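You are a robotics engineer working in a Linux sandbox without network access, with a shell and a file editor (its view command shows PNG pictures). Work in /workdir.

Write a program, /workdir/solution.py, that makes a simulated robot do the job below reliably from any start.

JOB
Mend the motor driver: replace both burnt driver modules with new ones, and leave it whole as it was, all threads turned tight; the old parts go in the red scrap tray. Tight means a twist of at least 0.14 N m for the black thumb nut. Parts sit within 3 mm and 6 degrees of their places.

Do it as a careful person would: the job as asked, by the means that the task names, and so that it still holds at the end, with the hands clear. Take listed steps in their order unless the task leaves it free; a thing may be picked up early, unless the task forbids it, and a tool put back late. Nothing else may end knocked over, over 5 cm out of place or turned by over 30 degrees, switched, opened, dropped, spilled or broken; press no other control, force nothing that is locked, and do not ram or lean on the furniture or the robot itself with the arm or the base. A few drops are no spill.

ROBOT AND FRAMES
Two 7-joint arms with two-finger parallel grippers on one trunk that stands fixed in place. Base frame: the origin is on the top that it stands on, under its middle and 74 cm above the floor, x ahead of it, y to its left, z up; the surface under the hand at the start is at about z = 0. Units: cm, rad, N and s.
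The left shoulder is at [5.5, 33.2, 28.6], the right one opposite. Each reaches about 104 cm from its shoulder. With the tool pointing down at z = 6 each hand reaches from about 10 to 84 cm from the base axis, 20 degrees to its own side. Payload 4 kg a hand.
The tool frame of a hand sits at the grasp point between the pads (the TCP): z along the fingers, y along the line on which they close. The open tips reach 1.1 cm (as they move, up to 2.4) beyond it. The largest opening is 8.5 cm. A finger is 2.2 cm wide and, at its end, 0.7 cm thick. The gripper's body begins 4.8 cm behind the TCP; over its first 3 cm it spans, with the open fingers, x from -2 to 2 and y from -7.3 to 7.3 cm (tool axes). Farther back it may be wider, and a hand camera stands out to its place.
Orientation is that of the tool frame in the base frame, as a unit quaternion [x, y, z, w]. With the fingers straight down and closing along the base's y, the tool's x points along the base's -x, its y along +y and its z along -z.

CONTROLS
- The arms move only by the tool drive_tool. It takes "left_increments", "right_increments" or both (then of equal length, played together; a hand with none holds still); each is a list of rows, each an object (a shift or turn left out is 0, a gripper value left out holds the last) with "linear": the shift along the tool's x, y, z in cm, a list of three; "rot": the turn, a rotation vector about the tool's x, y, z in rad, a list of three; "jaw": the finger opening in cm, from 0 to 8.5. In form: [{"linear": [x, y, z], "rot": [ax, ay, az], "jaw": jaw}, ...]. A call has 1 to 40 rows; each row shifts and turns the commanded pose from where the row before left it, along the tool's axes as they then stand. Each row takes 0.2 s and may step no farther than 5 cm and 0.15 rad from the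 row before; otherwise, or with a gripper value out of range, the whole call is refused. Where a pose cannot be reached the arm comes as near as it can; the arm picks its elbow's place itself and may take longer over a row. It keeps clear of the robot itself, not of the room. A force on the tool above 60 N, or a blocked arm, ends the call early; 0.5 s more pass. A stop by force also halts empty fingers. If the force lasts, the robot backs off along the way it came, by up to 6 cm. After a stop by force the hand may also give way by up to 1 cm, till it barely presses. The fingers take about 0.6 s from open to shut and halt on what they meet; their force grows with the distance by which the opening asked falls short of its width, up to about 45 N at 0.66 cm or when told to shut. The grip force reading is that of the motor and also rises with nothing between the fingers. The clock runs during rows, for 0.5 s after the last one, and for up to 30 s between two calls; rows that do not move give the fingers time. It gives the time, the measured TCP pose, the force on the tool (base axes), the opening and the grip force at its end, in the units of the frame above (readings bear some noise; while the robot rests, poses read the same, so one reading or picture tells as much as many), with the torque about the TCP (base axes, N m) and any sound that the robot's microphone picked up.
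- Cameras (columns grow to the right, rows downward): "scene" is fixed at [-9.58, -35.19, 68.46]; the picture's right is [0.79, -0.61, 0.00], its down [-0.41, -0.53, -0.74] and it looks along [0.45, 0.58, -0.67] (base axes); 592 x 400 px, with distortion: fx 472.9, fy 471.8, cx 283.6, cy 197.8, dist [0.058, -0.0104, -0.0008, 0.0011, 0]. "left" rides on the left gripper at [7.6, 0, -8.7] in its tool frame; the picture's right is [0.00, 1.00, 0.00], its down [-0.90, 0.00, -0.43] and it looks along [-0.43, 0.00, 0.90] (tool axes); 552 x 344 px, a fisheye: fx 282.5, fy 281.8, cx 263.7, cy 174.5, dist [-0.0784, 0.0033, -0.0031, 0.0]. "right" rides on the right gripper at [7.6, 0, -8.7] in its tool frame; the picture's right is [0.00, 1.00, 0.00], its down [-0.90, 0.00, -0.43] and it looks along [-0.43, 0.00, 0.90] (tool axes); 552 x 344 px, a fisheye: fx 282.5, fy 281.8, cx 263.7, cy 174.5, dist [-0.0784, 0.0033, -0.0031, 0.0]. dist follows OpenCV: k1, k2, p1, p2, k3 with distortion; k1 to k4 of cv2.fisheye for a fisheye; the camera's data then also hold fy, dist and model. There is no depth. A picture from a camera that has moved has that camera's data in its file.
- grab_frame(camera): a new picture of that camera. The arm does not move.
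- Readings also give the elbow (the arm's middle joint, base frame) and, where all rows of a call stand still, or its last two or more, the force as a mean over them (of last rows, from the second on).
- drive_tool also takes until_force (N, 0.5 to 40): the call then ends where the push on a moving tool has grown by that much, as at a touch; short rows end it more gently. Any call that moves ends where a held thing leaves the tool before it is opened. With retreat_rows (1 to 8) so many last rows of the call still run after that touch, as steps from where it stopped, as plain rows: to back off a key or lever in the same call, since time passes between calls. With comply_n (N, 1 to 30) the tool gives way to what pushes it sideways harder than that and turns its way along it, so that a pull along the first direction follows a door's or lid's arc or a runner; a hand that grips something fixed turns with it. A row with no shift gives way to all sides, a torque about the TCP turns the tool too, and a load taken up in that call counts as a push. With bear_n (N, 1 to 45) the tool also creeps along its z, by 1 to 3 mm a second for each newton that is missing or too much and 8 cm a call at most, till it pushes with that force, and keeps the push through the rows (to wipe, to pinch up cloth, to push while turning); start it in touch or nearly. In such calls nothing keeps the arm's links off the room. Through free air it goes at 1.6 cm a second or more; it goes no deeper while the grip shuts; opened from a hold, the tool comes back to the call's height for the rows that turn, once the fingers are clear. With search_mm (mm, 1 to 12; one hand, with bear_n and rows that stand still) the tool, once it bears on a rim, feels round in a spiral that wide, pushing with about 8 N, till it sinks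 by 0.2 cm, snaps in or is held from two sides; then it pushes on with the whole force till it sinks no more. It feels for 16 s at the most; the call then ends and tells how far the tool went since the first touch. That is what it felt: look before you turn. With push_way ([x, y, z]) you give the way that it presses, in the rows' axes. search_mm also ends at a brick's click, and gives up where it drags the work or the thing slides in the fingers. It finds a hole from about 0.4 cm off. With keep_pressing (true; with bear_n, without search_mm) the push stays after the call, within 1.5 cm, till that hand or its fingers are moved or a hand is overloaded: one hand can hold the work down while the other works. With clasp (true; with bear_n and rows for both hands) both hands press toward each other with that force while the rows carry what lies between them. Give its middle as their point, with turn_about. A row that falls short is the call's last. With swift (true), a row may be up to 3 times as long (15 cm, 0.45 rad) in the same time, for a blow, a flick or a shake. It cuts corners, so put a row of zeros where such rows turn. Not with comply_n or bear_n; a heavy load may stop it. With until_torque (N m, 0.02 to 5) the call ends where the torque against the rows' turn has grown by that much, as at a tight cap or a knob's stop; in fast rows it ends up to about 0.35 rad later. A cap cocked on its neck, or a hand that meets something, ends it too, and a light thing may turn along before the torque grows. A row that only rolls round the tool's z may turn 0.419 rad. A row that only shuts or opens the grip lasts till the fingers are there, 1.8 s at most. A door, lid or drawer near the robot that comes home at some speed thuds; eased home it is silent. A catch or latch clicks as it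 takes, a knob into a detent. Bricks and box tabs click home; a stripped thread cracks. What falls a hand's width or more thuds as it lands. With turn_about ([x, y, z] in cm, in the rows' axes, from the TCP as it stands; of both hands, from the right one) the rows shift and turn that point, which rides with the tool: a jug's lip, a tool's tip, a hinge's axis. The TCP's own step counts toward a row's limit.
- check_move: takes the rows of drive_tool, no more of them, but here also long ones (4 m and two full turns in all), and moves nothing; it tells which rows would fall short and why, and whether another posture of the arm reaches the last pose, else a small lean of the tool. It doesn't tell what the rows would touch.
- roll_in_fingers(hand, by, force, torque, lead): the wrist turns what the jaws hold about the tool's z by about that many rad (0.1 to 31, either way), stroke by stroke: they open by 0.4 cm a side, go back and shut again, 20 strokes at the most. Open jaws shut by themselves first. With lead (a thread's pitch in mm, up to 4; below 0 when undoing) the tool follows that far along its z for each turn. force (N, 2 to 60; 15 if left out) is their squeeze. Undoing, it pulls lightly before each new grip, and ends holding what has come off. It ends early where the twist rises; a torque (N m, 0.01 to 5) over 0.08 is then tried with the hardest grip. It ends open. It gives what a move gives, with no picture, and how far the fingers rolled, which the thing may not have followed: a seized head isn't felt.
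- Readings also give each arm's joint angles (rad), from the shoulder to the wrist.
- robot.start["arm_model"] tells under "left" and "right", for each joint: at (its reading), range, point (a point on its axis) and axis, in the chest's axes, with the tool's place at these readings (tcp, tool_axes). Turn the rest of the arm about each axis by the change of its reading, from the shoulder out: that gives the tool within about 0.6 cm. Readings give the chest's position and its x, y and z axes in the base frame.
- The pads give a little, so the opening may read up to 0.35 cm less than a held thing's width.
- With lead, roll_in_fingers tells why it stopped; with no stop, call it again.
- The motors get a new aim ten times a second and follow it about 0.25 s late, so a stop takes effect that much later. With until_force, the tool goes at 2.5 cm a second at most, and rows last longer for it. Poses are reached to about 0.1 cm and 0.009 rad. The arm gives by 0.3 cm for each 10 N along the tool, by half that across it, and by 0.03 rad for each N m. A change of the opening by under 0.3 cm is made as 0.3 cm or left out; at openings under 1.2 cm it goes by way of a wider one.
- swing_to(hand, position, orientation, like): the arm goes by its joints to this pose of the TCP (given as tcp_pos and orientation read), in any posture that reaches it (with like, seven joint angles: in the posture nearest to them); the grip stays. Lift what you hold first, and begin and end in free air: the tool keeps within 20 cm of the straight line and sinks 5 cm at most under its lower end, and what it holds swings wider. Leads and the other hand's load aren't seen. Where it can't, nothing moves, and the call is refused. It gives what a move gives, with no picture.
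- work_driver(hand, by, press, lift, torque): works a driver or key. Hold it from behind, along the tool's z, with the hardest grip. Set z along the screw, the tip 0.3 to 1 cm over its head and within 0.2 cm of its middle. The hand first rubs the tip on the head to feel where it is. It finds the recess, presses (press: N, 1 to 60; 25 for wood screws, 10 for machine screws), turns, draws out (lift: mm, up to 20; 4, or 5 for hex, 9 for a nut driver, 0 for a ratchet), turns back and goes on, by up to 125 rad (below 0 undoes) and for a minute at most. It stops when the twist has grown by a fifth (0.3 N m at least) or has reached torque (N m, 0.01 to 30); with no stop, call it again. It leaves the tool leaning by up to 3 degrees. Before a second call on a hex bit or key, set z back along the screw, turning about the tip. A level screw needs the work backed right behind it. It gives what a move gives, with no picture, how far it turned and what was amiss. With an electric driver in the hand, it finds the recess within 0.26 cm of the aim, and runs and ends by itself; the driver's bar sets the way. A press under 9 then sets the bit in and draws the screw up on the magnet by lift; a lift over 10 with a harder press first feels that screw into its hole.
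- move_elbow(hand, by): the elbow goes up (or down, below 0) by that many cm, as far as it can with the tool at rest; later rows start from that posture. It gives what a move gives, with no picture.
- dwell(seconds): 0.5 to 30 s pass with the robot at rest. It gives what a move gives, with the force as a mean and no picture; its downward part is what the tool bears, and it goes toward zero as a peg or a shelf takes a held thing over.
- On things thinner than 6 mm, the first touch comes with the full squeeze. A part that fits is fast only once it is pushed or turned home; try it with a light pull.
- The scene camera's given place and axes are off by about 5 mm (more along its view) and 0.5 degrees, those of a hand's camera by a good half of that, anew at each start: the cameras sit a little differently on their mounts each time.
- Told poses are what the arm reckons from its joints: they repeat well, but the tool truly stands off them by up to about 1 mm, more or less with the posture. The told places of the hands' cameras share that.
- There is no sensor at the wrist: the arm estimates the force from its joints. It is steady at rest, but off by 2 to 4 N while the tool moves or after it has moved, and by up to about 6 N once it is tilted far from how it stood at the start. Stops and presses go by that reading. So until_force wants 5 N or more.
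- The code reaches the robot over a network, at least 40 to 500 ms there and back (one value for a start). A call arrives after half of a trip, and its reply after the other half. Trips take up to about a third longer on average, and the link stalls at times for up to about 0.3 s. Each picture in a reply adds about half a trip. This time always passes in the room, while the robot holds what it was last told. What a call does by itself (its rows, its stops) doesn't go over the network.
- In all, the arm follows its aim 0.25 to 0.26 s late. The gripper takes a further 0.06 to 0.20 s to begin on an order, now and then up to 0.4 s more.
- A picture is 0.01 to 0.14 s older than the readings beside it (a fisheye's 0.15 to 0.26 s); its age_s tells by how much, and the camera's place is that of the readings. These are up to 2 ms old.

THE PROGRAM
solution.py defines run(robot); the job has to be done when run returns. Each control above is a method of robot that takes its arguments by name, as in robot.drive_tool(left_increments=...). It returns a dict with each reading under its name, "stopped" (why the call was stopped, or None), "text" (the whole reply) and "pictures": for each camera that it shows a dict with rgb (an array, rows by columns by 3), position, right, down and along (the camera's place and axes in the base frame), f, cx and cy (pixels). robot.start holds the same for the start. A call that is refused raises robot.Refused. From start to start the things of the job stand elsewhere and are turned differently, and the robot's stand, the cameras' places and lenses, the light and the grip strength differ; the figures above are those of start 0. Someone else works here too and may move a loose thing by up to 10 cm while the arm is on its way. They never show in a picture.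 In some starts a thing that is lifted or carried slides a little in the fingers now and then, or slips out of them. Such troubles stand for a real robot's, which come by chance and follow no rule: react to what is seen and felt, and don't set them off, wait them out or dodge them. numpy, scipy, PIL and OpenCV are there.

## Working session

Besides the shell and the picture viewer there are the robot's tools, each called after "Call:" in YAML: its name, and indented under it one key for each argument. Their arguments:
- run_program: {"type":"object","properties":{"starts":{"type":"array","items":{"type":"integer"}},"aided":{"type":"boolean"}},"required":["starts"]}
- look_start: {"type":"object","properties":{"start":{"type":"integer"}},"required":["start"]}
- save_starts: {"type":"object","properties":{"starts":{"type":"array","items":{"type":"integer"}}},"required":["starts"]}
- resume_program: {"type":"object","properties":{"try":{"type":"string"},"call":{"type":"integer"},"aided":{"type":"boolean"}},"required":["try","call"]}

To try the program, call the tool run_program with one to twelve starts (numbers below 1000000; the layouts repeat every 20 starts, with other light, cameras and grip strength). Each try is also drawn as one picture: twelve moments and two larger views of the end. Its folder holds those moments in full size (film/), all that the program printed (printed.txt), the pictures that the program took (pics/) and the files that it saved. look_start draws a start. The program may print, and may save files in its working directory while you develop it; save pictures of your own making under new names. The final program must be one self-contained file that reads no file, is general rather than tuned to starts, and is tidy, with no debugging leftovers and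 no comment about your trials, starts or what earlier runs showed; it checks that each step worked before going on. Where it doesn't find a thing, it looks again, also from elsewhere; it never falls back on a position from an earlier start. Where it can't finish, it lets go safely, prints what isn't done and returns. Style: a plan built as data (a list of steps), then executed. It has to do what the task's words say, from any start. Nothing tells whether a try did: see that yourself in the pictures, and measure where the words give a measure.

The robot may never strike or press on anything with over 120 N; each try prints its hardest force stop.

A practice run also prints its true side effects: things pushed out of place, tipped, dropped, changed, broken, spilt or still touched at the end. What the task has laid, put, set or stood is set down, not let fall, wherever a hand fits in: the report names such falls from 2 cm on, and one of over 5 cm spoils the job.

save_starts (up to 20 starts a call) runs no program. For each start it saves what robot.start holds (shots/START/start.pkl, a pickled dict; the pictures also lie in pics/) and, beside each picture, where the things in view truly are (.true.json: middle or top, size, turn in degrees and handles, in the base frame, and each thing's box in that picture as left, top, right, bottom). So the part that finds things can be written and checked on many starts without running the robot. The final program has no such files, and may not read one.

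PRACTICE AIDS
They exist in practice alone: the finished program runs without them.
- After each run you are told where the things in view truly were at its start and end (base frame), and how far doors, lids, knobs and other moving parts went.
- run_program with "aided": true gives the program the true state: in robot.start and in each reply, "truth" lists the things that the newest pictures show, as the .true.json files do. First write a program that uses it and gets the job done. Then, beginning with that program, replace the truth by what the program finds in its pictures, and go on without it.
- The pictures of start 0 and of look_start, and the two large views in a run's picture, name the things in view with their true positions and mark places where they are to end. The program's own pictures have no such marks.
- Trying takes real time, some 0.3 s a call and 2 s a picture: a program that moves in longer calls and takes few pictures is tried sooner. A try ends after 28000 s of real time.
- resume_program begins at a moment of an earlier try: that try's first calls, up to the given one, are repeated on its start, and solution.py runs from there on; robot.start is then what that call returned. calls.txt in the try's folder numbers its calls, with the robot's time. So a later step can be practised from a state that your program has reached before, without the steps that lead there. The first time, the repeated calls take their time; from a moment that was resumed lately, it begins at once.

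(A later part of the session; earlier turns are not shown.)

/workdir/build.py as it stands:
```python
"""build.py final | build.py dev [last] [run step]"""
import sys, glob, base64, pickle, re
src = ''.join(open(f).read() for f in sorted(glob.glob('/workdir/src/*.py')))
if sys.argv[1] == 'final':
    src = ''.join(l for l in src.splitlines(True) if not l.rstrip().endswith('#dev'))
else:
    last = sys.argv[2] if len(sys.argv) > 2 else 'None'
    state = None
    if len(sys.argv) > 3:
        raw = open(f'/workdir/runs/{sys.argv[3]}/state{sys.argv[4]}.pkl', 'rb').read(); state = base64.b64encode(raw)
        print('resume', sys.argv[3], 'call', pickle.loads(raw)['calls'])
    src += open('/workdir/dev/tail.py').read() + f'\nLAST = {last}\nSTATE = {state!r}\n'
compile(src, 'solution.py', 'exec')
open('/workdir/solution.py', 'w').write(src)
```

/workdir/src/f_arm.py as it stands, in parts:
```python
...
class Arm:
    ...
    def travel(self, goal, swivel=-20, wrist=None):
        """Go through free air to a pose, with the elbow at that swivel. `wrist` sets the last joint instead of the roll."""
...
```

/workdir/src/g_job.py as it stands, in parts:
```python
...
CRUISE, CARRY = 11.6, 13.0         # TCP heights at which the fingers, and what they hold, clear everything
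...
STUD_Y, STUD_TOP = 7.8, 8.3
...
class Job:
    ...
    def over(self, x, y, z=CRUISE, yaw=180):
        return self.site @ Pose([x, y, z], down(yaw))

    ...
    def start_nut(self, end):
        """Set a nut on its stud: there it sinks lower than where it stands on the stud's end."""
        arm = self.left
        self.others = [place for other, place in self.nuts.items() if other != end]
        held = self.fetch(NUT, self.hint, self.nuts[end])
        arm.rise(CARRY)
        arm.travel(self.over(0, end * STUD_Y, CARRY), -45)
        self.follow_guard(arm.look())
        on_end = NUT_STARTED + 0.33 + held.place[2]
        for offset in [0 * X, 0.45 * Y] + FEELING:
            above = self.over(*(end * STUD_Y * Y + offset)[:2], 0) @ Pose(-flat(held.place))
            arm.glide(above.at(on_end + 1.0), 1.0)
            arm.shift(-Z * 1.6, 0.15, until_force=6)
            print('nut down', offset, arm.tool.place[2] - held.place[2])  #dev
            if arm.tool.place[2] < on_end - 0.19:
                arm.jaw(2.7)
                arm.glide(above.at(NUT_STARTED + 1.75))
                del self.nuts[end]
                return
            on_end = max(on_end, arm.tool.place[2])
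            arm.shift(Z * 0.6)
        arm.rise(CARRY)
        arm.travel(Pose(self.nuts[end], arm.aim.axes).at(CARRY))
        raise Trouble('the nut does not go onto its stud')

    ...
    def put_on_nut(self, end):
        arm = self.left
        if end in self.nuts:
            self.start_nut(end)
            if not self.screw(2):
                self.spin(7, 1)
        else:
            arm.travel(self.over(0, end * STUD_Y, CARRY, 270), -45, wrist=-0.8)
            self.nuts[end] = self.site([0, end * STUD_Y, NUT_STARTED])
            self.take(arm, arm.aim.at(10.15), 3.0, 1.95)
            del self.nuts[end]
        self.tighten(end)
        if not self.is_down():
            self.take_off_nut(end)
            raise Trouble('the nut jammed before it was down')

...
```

```bash
cd /workdir && sed -E 's/F \[[^]]*\]//' runs/028_start14/log.txt | cut -c1-200 | sed -n 18,140p
```

```text
   379 l drive 1 rows {'jaw': 0.8999999999999999}  -> [31.32, 31.99, 3.68]  w 2.05 q7 1.06 el [26. 28. 65.] t 829.5   
   380 l drive 4 rows   -> [31.3, 32.03, 13.07]  w 2.05 q7 0.63 el [14. 27. 70.] t 830.8   
   381 l swing   -> [30.32, 29.55, 13.08]  w 2.05 q7 0.54 el [12. 24. 69.] t 832.4   
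   382 l swing   -> [29.4, 27.15, 13.06]  w 2.05 q7 0.59 el [11. 17. 67.] t 834.0   
   383 l swing   -> [28.48, 24.74, 13.03]  w 2.05 q7 0.68 el [ 9. 10. 63.] t 835.3   
   384 picture left
guard [28.514 16.965  7.5  ] 0.5476166722176663 0.9422222222222222
   385 l drive 2 rows   -> [28.46, 24.75, 11.79]  w 2.05 q7 0.72 el [10.  9. 63.] t 836.9   
   386 l drive 11 rows  {'until_force': 6} -> [28.38, 24.81, 10.47]  w 2.02 q7 0.76 el [12.  9. 63.] t 839.7   stopped in row 11 (left hand): the force on the tool changed by as much as was asked; the
nut down [0. 0. 0.] 8.72
   387 l drive 1 rows {'jaw': 2.7}  -> [28.37, 24.81, 10.46]  w 2.63 q7 0.76 el [12.  9. 63.] t 840.7   
   388 l drive 1 rows   -> [28.48, 24.69, 10.46]  w 2.63 q7 0.75 el [11.  9. 63.] t 841.5   
   389 l drive 1 rows {'jaw': 2.7}  -> [28.47, 24.7, 10.46]  w 2.63 q7 0.75 el [11.  9. 63.] t 842.2   
   390 l drive 5 rows   -> [28.52, 24.71, 10.46]  w 2.63 q7 -0.77 el [14. -2. 50.] t 844.4   
   391 l roll_  {'by': 2.1, 'force': 30, 'lead': 0.8, 'torque': 0.22} -> [28.36, 24.8, 10.44]  w 2.88 q7 0.57 el [12. 20. 68.] t 852.4  2.094 
   392 l drive 1 rows {'jaw': 2.7}  -> [28.36, 24.81, 10.43]  w 2.88 q7 0.57 el [12. 20. 68.] t 853.2   
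   393 l drive 5 rows   -> [28.44, 24.87, 10.4]  w 2.88 q7 -0.51 el [12.  3. 58.] t 855.0   
   394 l roll_  {'by': 2.1, 'force': 30, 'lead': 0.8, 'torque': 0.22} -> [28.45, 24.76, 10.49]  w 2.99 q7 0.75 el [13. 24. 69.] t 863.1  2.094 
   395 l drive 1 rows {'jaw': 2.7}  -> [28.45, 24.76, 10.48]  w 2.66 q7 0.75 el [13. 24. 69.] t 864.4   
   396 l drive 5 rows   -> [28.45, 24.83, 10.55]  w 2.66 q7 -0.65 el [12. 15. 66.] t 866.4   
   397 l drive 26 rows   -> [28.43, 24.84, 10.51]  w 2.66 q7 -1.20 el [14. 26. 69.] t 875.4   
   398 l drive 26 rows   -> [28.42, 24.79, 10.41]  w 2.66 q7 -1.53 el [15. 30. 70.] t 883.9   
   399 l drive 26 rows   -> [28.46, 24.77, 10.41]  w 2.66 q7 -1.58 el [16. 31. 70.] t 892.1   
   400 l drive 26 rows   -> [28.47, 24.82, 10.31]  w 2.66 q7 -1.49 el [15. 29. 70.] t 900.5   
   401 l drive 26 rows   -> [28.46, 24.79, 10.35]  w 2.66 q7 -1.51 el [16. 30. 70.] t 908.9   
   402 l drive 26 rows   -> [28.46, 24.8, 10.31]  w 2.66 q7 -1.54 el [16. 30. 70.] t 917.3   
   403 l drive 26 rows   -> [28.42, 24.74, 10.22]  w 2.66 q7 -1.49 el [15. 30. 69.] t 926.2   
   404 l drive 1 rows {'jaw': 2.7}  -> [28.43, 24.76, 10.2]  w 2.66 q7 -1.49 el [15. 30. 69.] t 927.0   
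   405 l drive 1 rows   -> [28.44, 24.78, 10.22]  w 2.66 q7 -1.30 el [17. 32. 69.] t 927.8   
   406 l roll_  {'by': 2.1, 'force': 30, 'lead': 0.8, 'torque': 0.22} -> [28.51, 24.93, 10.18]  w 2.88 q7 0.53 el [18. 36. 69.] t 935.6  2.094 
   407 l drive 1 rows {'jaw': 2.7}  -> [28.5, 24.93, 10.18]  w 2.88 q7 0.53 el [18. 36. 69.] t 936.4   
   408 l drive 4 rows   -> [28.56, 24.86, 10.18]  w 2.88 q7 -0.52 el [15. 28. 69.] t 938.1   
   409 l roll_  {'by': 2.1, 'force': 30, 'lead': 0.8, 'torque': 0.22} -> [28.48, 24.86, 10.15]  w 2.88 q7 1.14 el [17. 34. 69.] t 946.3  2.094 
   410 l drive 1 rows {'jaw': 2.7}  -> [28.48, 24.86, 10.14]  w 2.88 q7 1.14 el [17. 34. 69.] t 947.0   
   411 l drive 6 rows   -> [28.5, 24.88, 10.2]  w 2.59 q7 -0.49 el [14. 26. 69.] t 949.6   
   412 l roll_  {'by': 2.1, 'force': 30, 'lead': 0.8, 'torque': 0.22} -> [28.49, 24.9, 10.17]  w 2.88 q7 1.14 el [16. 32. 69.] t 957.2  2.094 
   413 l drive 1 rows {'jaw': 2.7}  -> [28.49, 24.9, 10.18]  w 2.88 q7 1.14 el [16. 32. 69.] t 957.9   
   414 l drive 6 rows   -> [28.46, 24.92, 10.17]  w 2.59 q7 -0.71 el [15. 27. 69.] t 960.4   
   415 l roll_  {'by': 2.1, 'force': 30, 'lead': 0.8, 'torque': 0.22} -> [28.5, 24.9, 10.13]  w 2.99 q7 -0.16 el [15. 28. 69.] t 973.4  0.506 the twist at the wrist rose to the torque asked for
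   416 l drive 1 rows {'jaw': 2.7}  -> [28.5, 24.9, 10.13]  w 2.74 q7 -0.16 el [15. 28. 69.] t 974.7   
   417 l drive 1 rows   -> [28.53, 24.92, 10.14]  w 2.74 q7 -0.33 el [15. 26. 69.] t 975.5   
   418 l drive 1 rows   -> [28.46, 24.73, 10.11]  w 2.74 q7 -0.34 el [15. 26. 69.] t 976.3   
   419 l drive 1 rows {'jaw': 0.0}  -> [28.42, 24.8, 10.08]  w 2.05 q7 -0.34 el [15. 26. 69.] t 977.2   
   420 l drive 2 rows   -> [28.4, 24.79, 10.06]  w 2.02 q7 -0.29 el [15. 26. 69.] t 978.2   
  twist 0.13 2.02
   421 l drive 2 rows   -> [28.38, 24.8, 10.04]  w 1.94 q7 -0.21 el [15. 27. 69.] t 979.2   
  twist -0.06 1.94
   422 l drive 2 rows   -> [28.36, 24.8, 10.08]  w 1.87 q7 -0.15 el [15. 27. 69.] t 980.1   
  twist 0.21 1.87
   423 l drive 2 rows   -> [28.41, 24.8, 10.07]  w 1.91 q7 -0.09 el [15. 27. 69.] t 981.1   
  twist 0.52 1.91
   424 l drive 2 rows   -> [28.41, 24.81, 10.07]  w 1.91 q7 -0.03 el [15. 27. 69.] t 982.1   
  twist 0.55 1.91
   425 l drive 2 rows   -> [28.42, 24.82, 10.07]  w 1.94 q7 0.04 el [15. 27. 69.] t 983.0   
  twist 0.5 1.94
   426 l drive 1 rows {'jaw': 3.0}  -> [28.4, 24.74, 10.07]  w 2.99 q7 0.04 el [15. 27. 69.] t 984.0   
   427 l drive 1 rows   -> [28.41, 24.79, 12.1]  w 2.99 q7 -0.02 el [13. 29. 70.] t 984.8   
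   428 l drive 1 rows {'jaw': 0.0}  -> [28.39, 24.8, 12.1]  w 0.0 q7 -0.02 el [13. 29. 70.] t 986.0   
   429 l drive 10 rows  {'until_force': 6} -> [28.44, 24.76, 11.32]  w 0.0 q7 0.01 el [13. 28. 70.] t 987.9   stopped in row 7 (left hand): the force on the tool changed by as much as was asked; the c
nut top 0.019999999999999574
   430 l drive 1 rows   -> [28.4, 24.79, 13.01]  w 0.0 q7 -0.04 el [12. 30. 70.] t 988.7   
== 17 screw on the right nut (after call 430)
   431 l drive 1 rows {'jaw': 8.5}  -> [28.41, 24.78, 12.99]  w 8.5 q7 -0.04 el [12. 29. 70.] t 990.1   
   432 l swing   -> [31.93, 28.4, 12.26]  w 8.5 q7 0.21 el [15. 27. 69.] t 991.6   
   433 l swing   -> [35.42, 32.06, 11.61]  w 8.5 q7 0.54 el [19. 23. 67.] t 993.3   
   434 picture left
   435 l swing   -> [38.41, 25.66, 11.64]  w 8.5 q7 1.40 el [19. 21. 67.] t 997.0   
   436 picture left
nut [35.381 32.046  2.161] [35.409 32.014  1.919] 20.983718611061196 0.0 1.218578479661928 0.01575749687373212
  grip [0.   0.   1.75] 0.9017303599765927
   437 l swing   -> [35.37, 31.99, 11.6]  w 8.5 q7 0.17 el [19. 23. 67.] t 1003.3   
   438 l drive 1 rows {'jaw': 2.7}  -> [35.37, 31.99, 11.59]  w 2.66 q7 0.17 el [19. 23. 67.] t 1004.7   
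   439 l drive 2 rows   -> [35.41, 32.08, 8.1]  w 2.66 q7 0.30 el [22. 22. 66.] t 1005.7   
   440 picture left
again [35.388 31.978  1.9  ] 14.977073907457552 0.1210232511306926
   441 l drive 1 rows {'jaw': 2.7}  -> [35.41, 32.07, 8.15]  w 2.66 q7 0.30 el [22. 22. 66.] t 1006.9   
   442 l drive 1 rows   -> [35.42, 31.97, 5.77]  w 2.66 q7 0.46 el [25. 23. 65.] t 1007.7   
   443 l drive 5 rows  {'until_force': 12} -> [35.34, 31.94, 3.64]  w 2.66 q7 0.55 el [27. 24. 64.] t 1009.2   
   444 l drive 1 rows {'jaw': 0.8999999999999999}  -> [35.43, 31.98, 3.64]  w 2.05 q7 0.55 el [27. 24. 64.] t 1010.2   
   445 l drive 4 rows   -> [35.33, 31.98, 13.05]  w 2.05 q7 0.19 el [17. 24. 68.] t 1011.6   
   446 l swing   -> [31.92, 20.57, 13.0]  w 2.05 q7 0.09 el [11. 16. 67.] t 1013.8   
   447 l swing   -> [28.61, 9.16, 12.97]  w 2.05 q7 0.09 el [ 3.  7. 62.] t 1015.6   
   448 picture left
guard [28.434 16.977  7.5  ] -0.3444287330881343 0.8888888888888888
   449 l drive 2 rows   -> [28.35, 9.2, 11.78]  w 2.02 q7 0.12 el [ 3.  7. 61.] t 1017.1   
   450 l drive 11 rows  {'until_force': 6} -> [28.42, 9.16, 10.42]  w 2.02 q7 0.15 el [ 4.  6. 61.] t 1019.9   stopped in row 11 (left hand): the force on the tool changed by as much as was asked; the
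nut down [0. 0. 0.] 8.670000000000002
   451 l drive 1 rows {'jaw': 2.7}  -> [28.42, 9.16, 10.41]  w 2.66 q7 0.16 el [ 4.  6. 61.] t 1020.9   
   452 l drive 1 rows   -> [28.42, 9.16, 10.41]  w 2.66 q7 0.16 el [ 4.  6. 61.] t 1021.7   
   453 l drive 1 rows {'jaw': 2.7}  -> [28.42, 9.16, 10.41]  w 2.66 q7 0.16 el [ 4.  6. 61.] t 1022.4   
   454 l drive 4 rows   -> [28.39, 9.24, 10.48]  w 2.66 q7 -0.73 el [ 1. -6. 43.] t 1024.0   
   455 l roll_  {'by': 2.1, 'force': 30, 'lead': 0.8, 'torque': 0.22} -> [28.36, 9.15, 10.49]  w 2.88 q7 0.70 el [ 8. 13. 65.] t 1032.1  2.094 
   456 l drive 1 rows {'jaw': 2.7}  -> [28.36, 9.16, 10.49]  w 2.88 q7 0.70 el [ 8. 13. 65.] t 1032.9   
   457 l drive 5 rows   -> [28.33, 9.16, 10.46]  w 2.88 q7 -0.65 el [ 2.  1. 56.] t 1035.0   
   458 l roll_  {'by': 2.1, 'force': 30, 'lead': 0.8, 'torque': 0.22} -> [28.37, 9.17, 10.48]  w 2.95 q7 0.67 el [13. 18. 67.] t 1043.2  2.094 
   459 l drive 1 rows {'jaw': 2.7}  -> [28.36, 9.17, 10.48]  w 2.63 q7 0.67 el [13. 18. 67.] t 1044.5   
   460 l drive 5 rows   -> [28.3, 9.19, 10.41]  w 2.63 q7 -0.70 el [ 7. 11. 65.] t 1046.4   
   461 l drive 26 rows   -> [28.35, 9.22, 10.4]  w 2.66 q7 -0.73 el [ 8. 12. 65.] t 1055.1   
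   462 l drive 26 rows   -> [28.35, 9.19, 10.31]  w 2.66 q7 -0.78 el [ 9. 13. 66.] t 1063.4   
   463 l drive 26 rows   -> [28.36, 9.15, 10.35]  w 2.66 q7 -0.83 el [ 9. 14. 66.] t 1071.8   
   464 l drive 26 rows   -> [28.34, 9.17, 10.2]  w 2.66 q7 -0.88 el [10. 15. 66.] t 1080.3   
   465 l drive 26 rows   -> [28.31, 9.13, 10.23]  w 2.66 q7 -0.92 el [11. 15. 66.] t 1089.0   
   466 l drive 26 rows   -> [28.37, 9.15, 10.14]  w 2.66 q7 -0.95 el [11. 16. 67.] t 1097.4   
   467 l drive 26 rows   -> [28.34, 9.11, 10.13]  w 2.66 q7 -0.97 el [11. 16. 67.] t 1106.1   
   468 l drive 1 rows {'jaw': 2.7}  -> [28.35, 9.13, 10.15]  w 2.66 q7 -0.97 el [11. 16. 67.] t 1106.9   
   469 l drive 1 rows   -> [28.37, 9.12, 10.16]  w 2.66 q7 -1.07 el [11. 16. 67.] t 1107.6   
   470 l roll_  {'by': 2.1, 'force': 30, 'lead': 0.8, 'torque': 0.22} -> [28.48, 9.25, 10.17]  w 3.1 q7 0.45 el [18. 23. 67.] t 1115.7  2.094 
   471 l drive 1 rows {'jaw': 2.7}  -> [28.45, 9.23, 10.16]  w 2.66 q7 0.45 el [18. 23. 67.] t 1117.0   
   472 l drive 4 rows   -> [28.4, 9.21, 10.11]  w 2.66 q7 -0.22 el [ 7. 10. 64.] t 1118.9   
   473 l roll_  {'by': 2.1, 'force': 30, 'lead': 0.8, 'torque': 0.22} -> [28.39, 9.15, 10.1]  w 3.1 q7 1.14 el [17. 22. 68.] t 1127.1  2.094 
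   474 l drive 1 rows {'jaw': 2.7}  -> [28.39, 9.15, 10.09]  w 2.66 q7 1.14 el [17. 22. 68.] t 1128.5   
   475 l drive 6 rows   -> [28.43, 9.2, 10.14]  w 2.66 q7 -0.56 el [10. 14. 66.] t 1130.8   
   476 l roll_  {'by': 2.1, 'force': 30, 'lead': 0.8, 'torque': 0.22} -> [28.4, 9.16, 10.09]  w 3.13 q7 0.87 el [18. 23. 67.] t 1139.0  2.094 
   477 l drive 1 rows {'jaw': 2.7}  -> [28.4, 9.16, 10.09]  w 2.74 q7 0.87 el [18. 23. 67.] t 1140.2   
   478 l drive 5 rows   -> [28.4, 9.32, 10.02]  w 2.74 q7 0.00 el [ 4.  5. 60.] t 1142.9   
   479 l roll_  {'by': 2.1, 'force': 30, 'lead': 0.8, 'torque': 0.22} -> [28.38, 9.22, 10.04]  w 2.88 q7 0.37 el [ 5.  8. 62.] t 1155.9  0.367 the twist at the wrist rose to the torque asked for
   480 l drive 1 rows {'jaw': 2.7}  -> [28.38, 9.22, 10.04]  w 2.88 q7 0.37 el [ 5.  8. 62.] t 1156.7   
   481 l drive 3 rows   -> [28.39, 9.18, 10.04]  w 2.88 q7 -0.26 el [ 1.  0. 55.] t 1158.0   
   482 l drive 1 rows   -> [28.41, 9.23, 10.05]  w 2.88 q7 -0.25 el [ 1.  0. 55.] t 1158.8   
   483 l drive 1 rows {'jaw': 0.0}  -> [28.42, 9.27, 10.14]  w 1.94 q7 -0.26 el [ 1.  0. 55.] t 1159.8   
   484 l drive 2 rows   -> [28.41, 9.25, 10.11]  w 1.91 q7 -0.20 el [ 2.  0. 55.] t 1160.7   
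  twist 0.03 1.91
   485 l drive 2 rows   -> [28.4, 9.24, 10.09]  w 1.91 q7 -0.13 el [ 2.  1. 56.] t 1161.7   
```

```bash
cd /workdir && python3 - <<'E'
p='src/g_job.py'; s=open(p).read()
def rep(a,b,n=1):
    global s
    assert s.count(a)==n,(s.count(a),a)
    s=s.replace(a,b)
rep("arm.travel(self.over(0, end * STUD_Y, CARRY), -45)","arm.travel(self.over(0, end * STUD_Y, CARRY))")
rep("arm.travel(self.over(0, end * STUD_Y, CARRY, 270), -45, wrist=-0.8)","arm.travel(self.over(0, end * STUD_Y, CARRY, 270))")
open(p,'w').write(s)
E
python3 build.py dev && cp -r src tmp/src_v029
```

```text
(no output)
```

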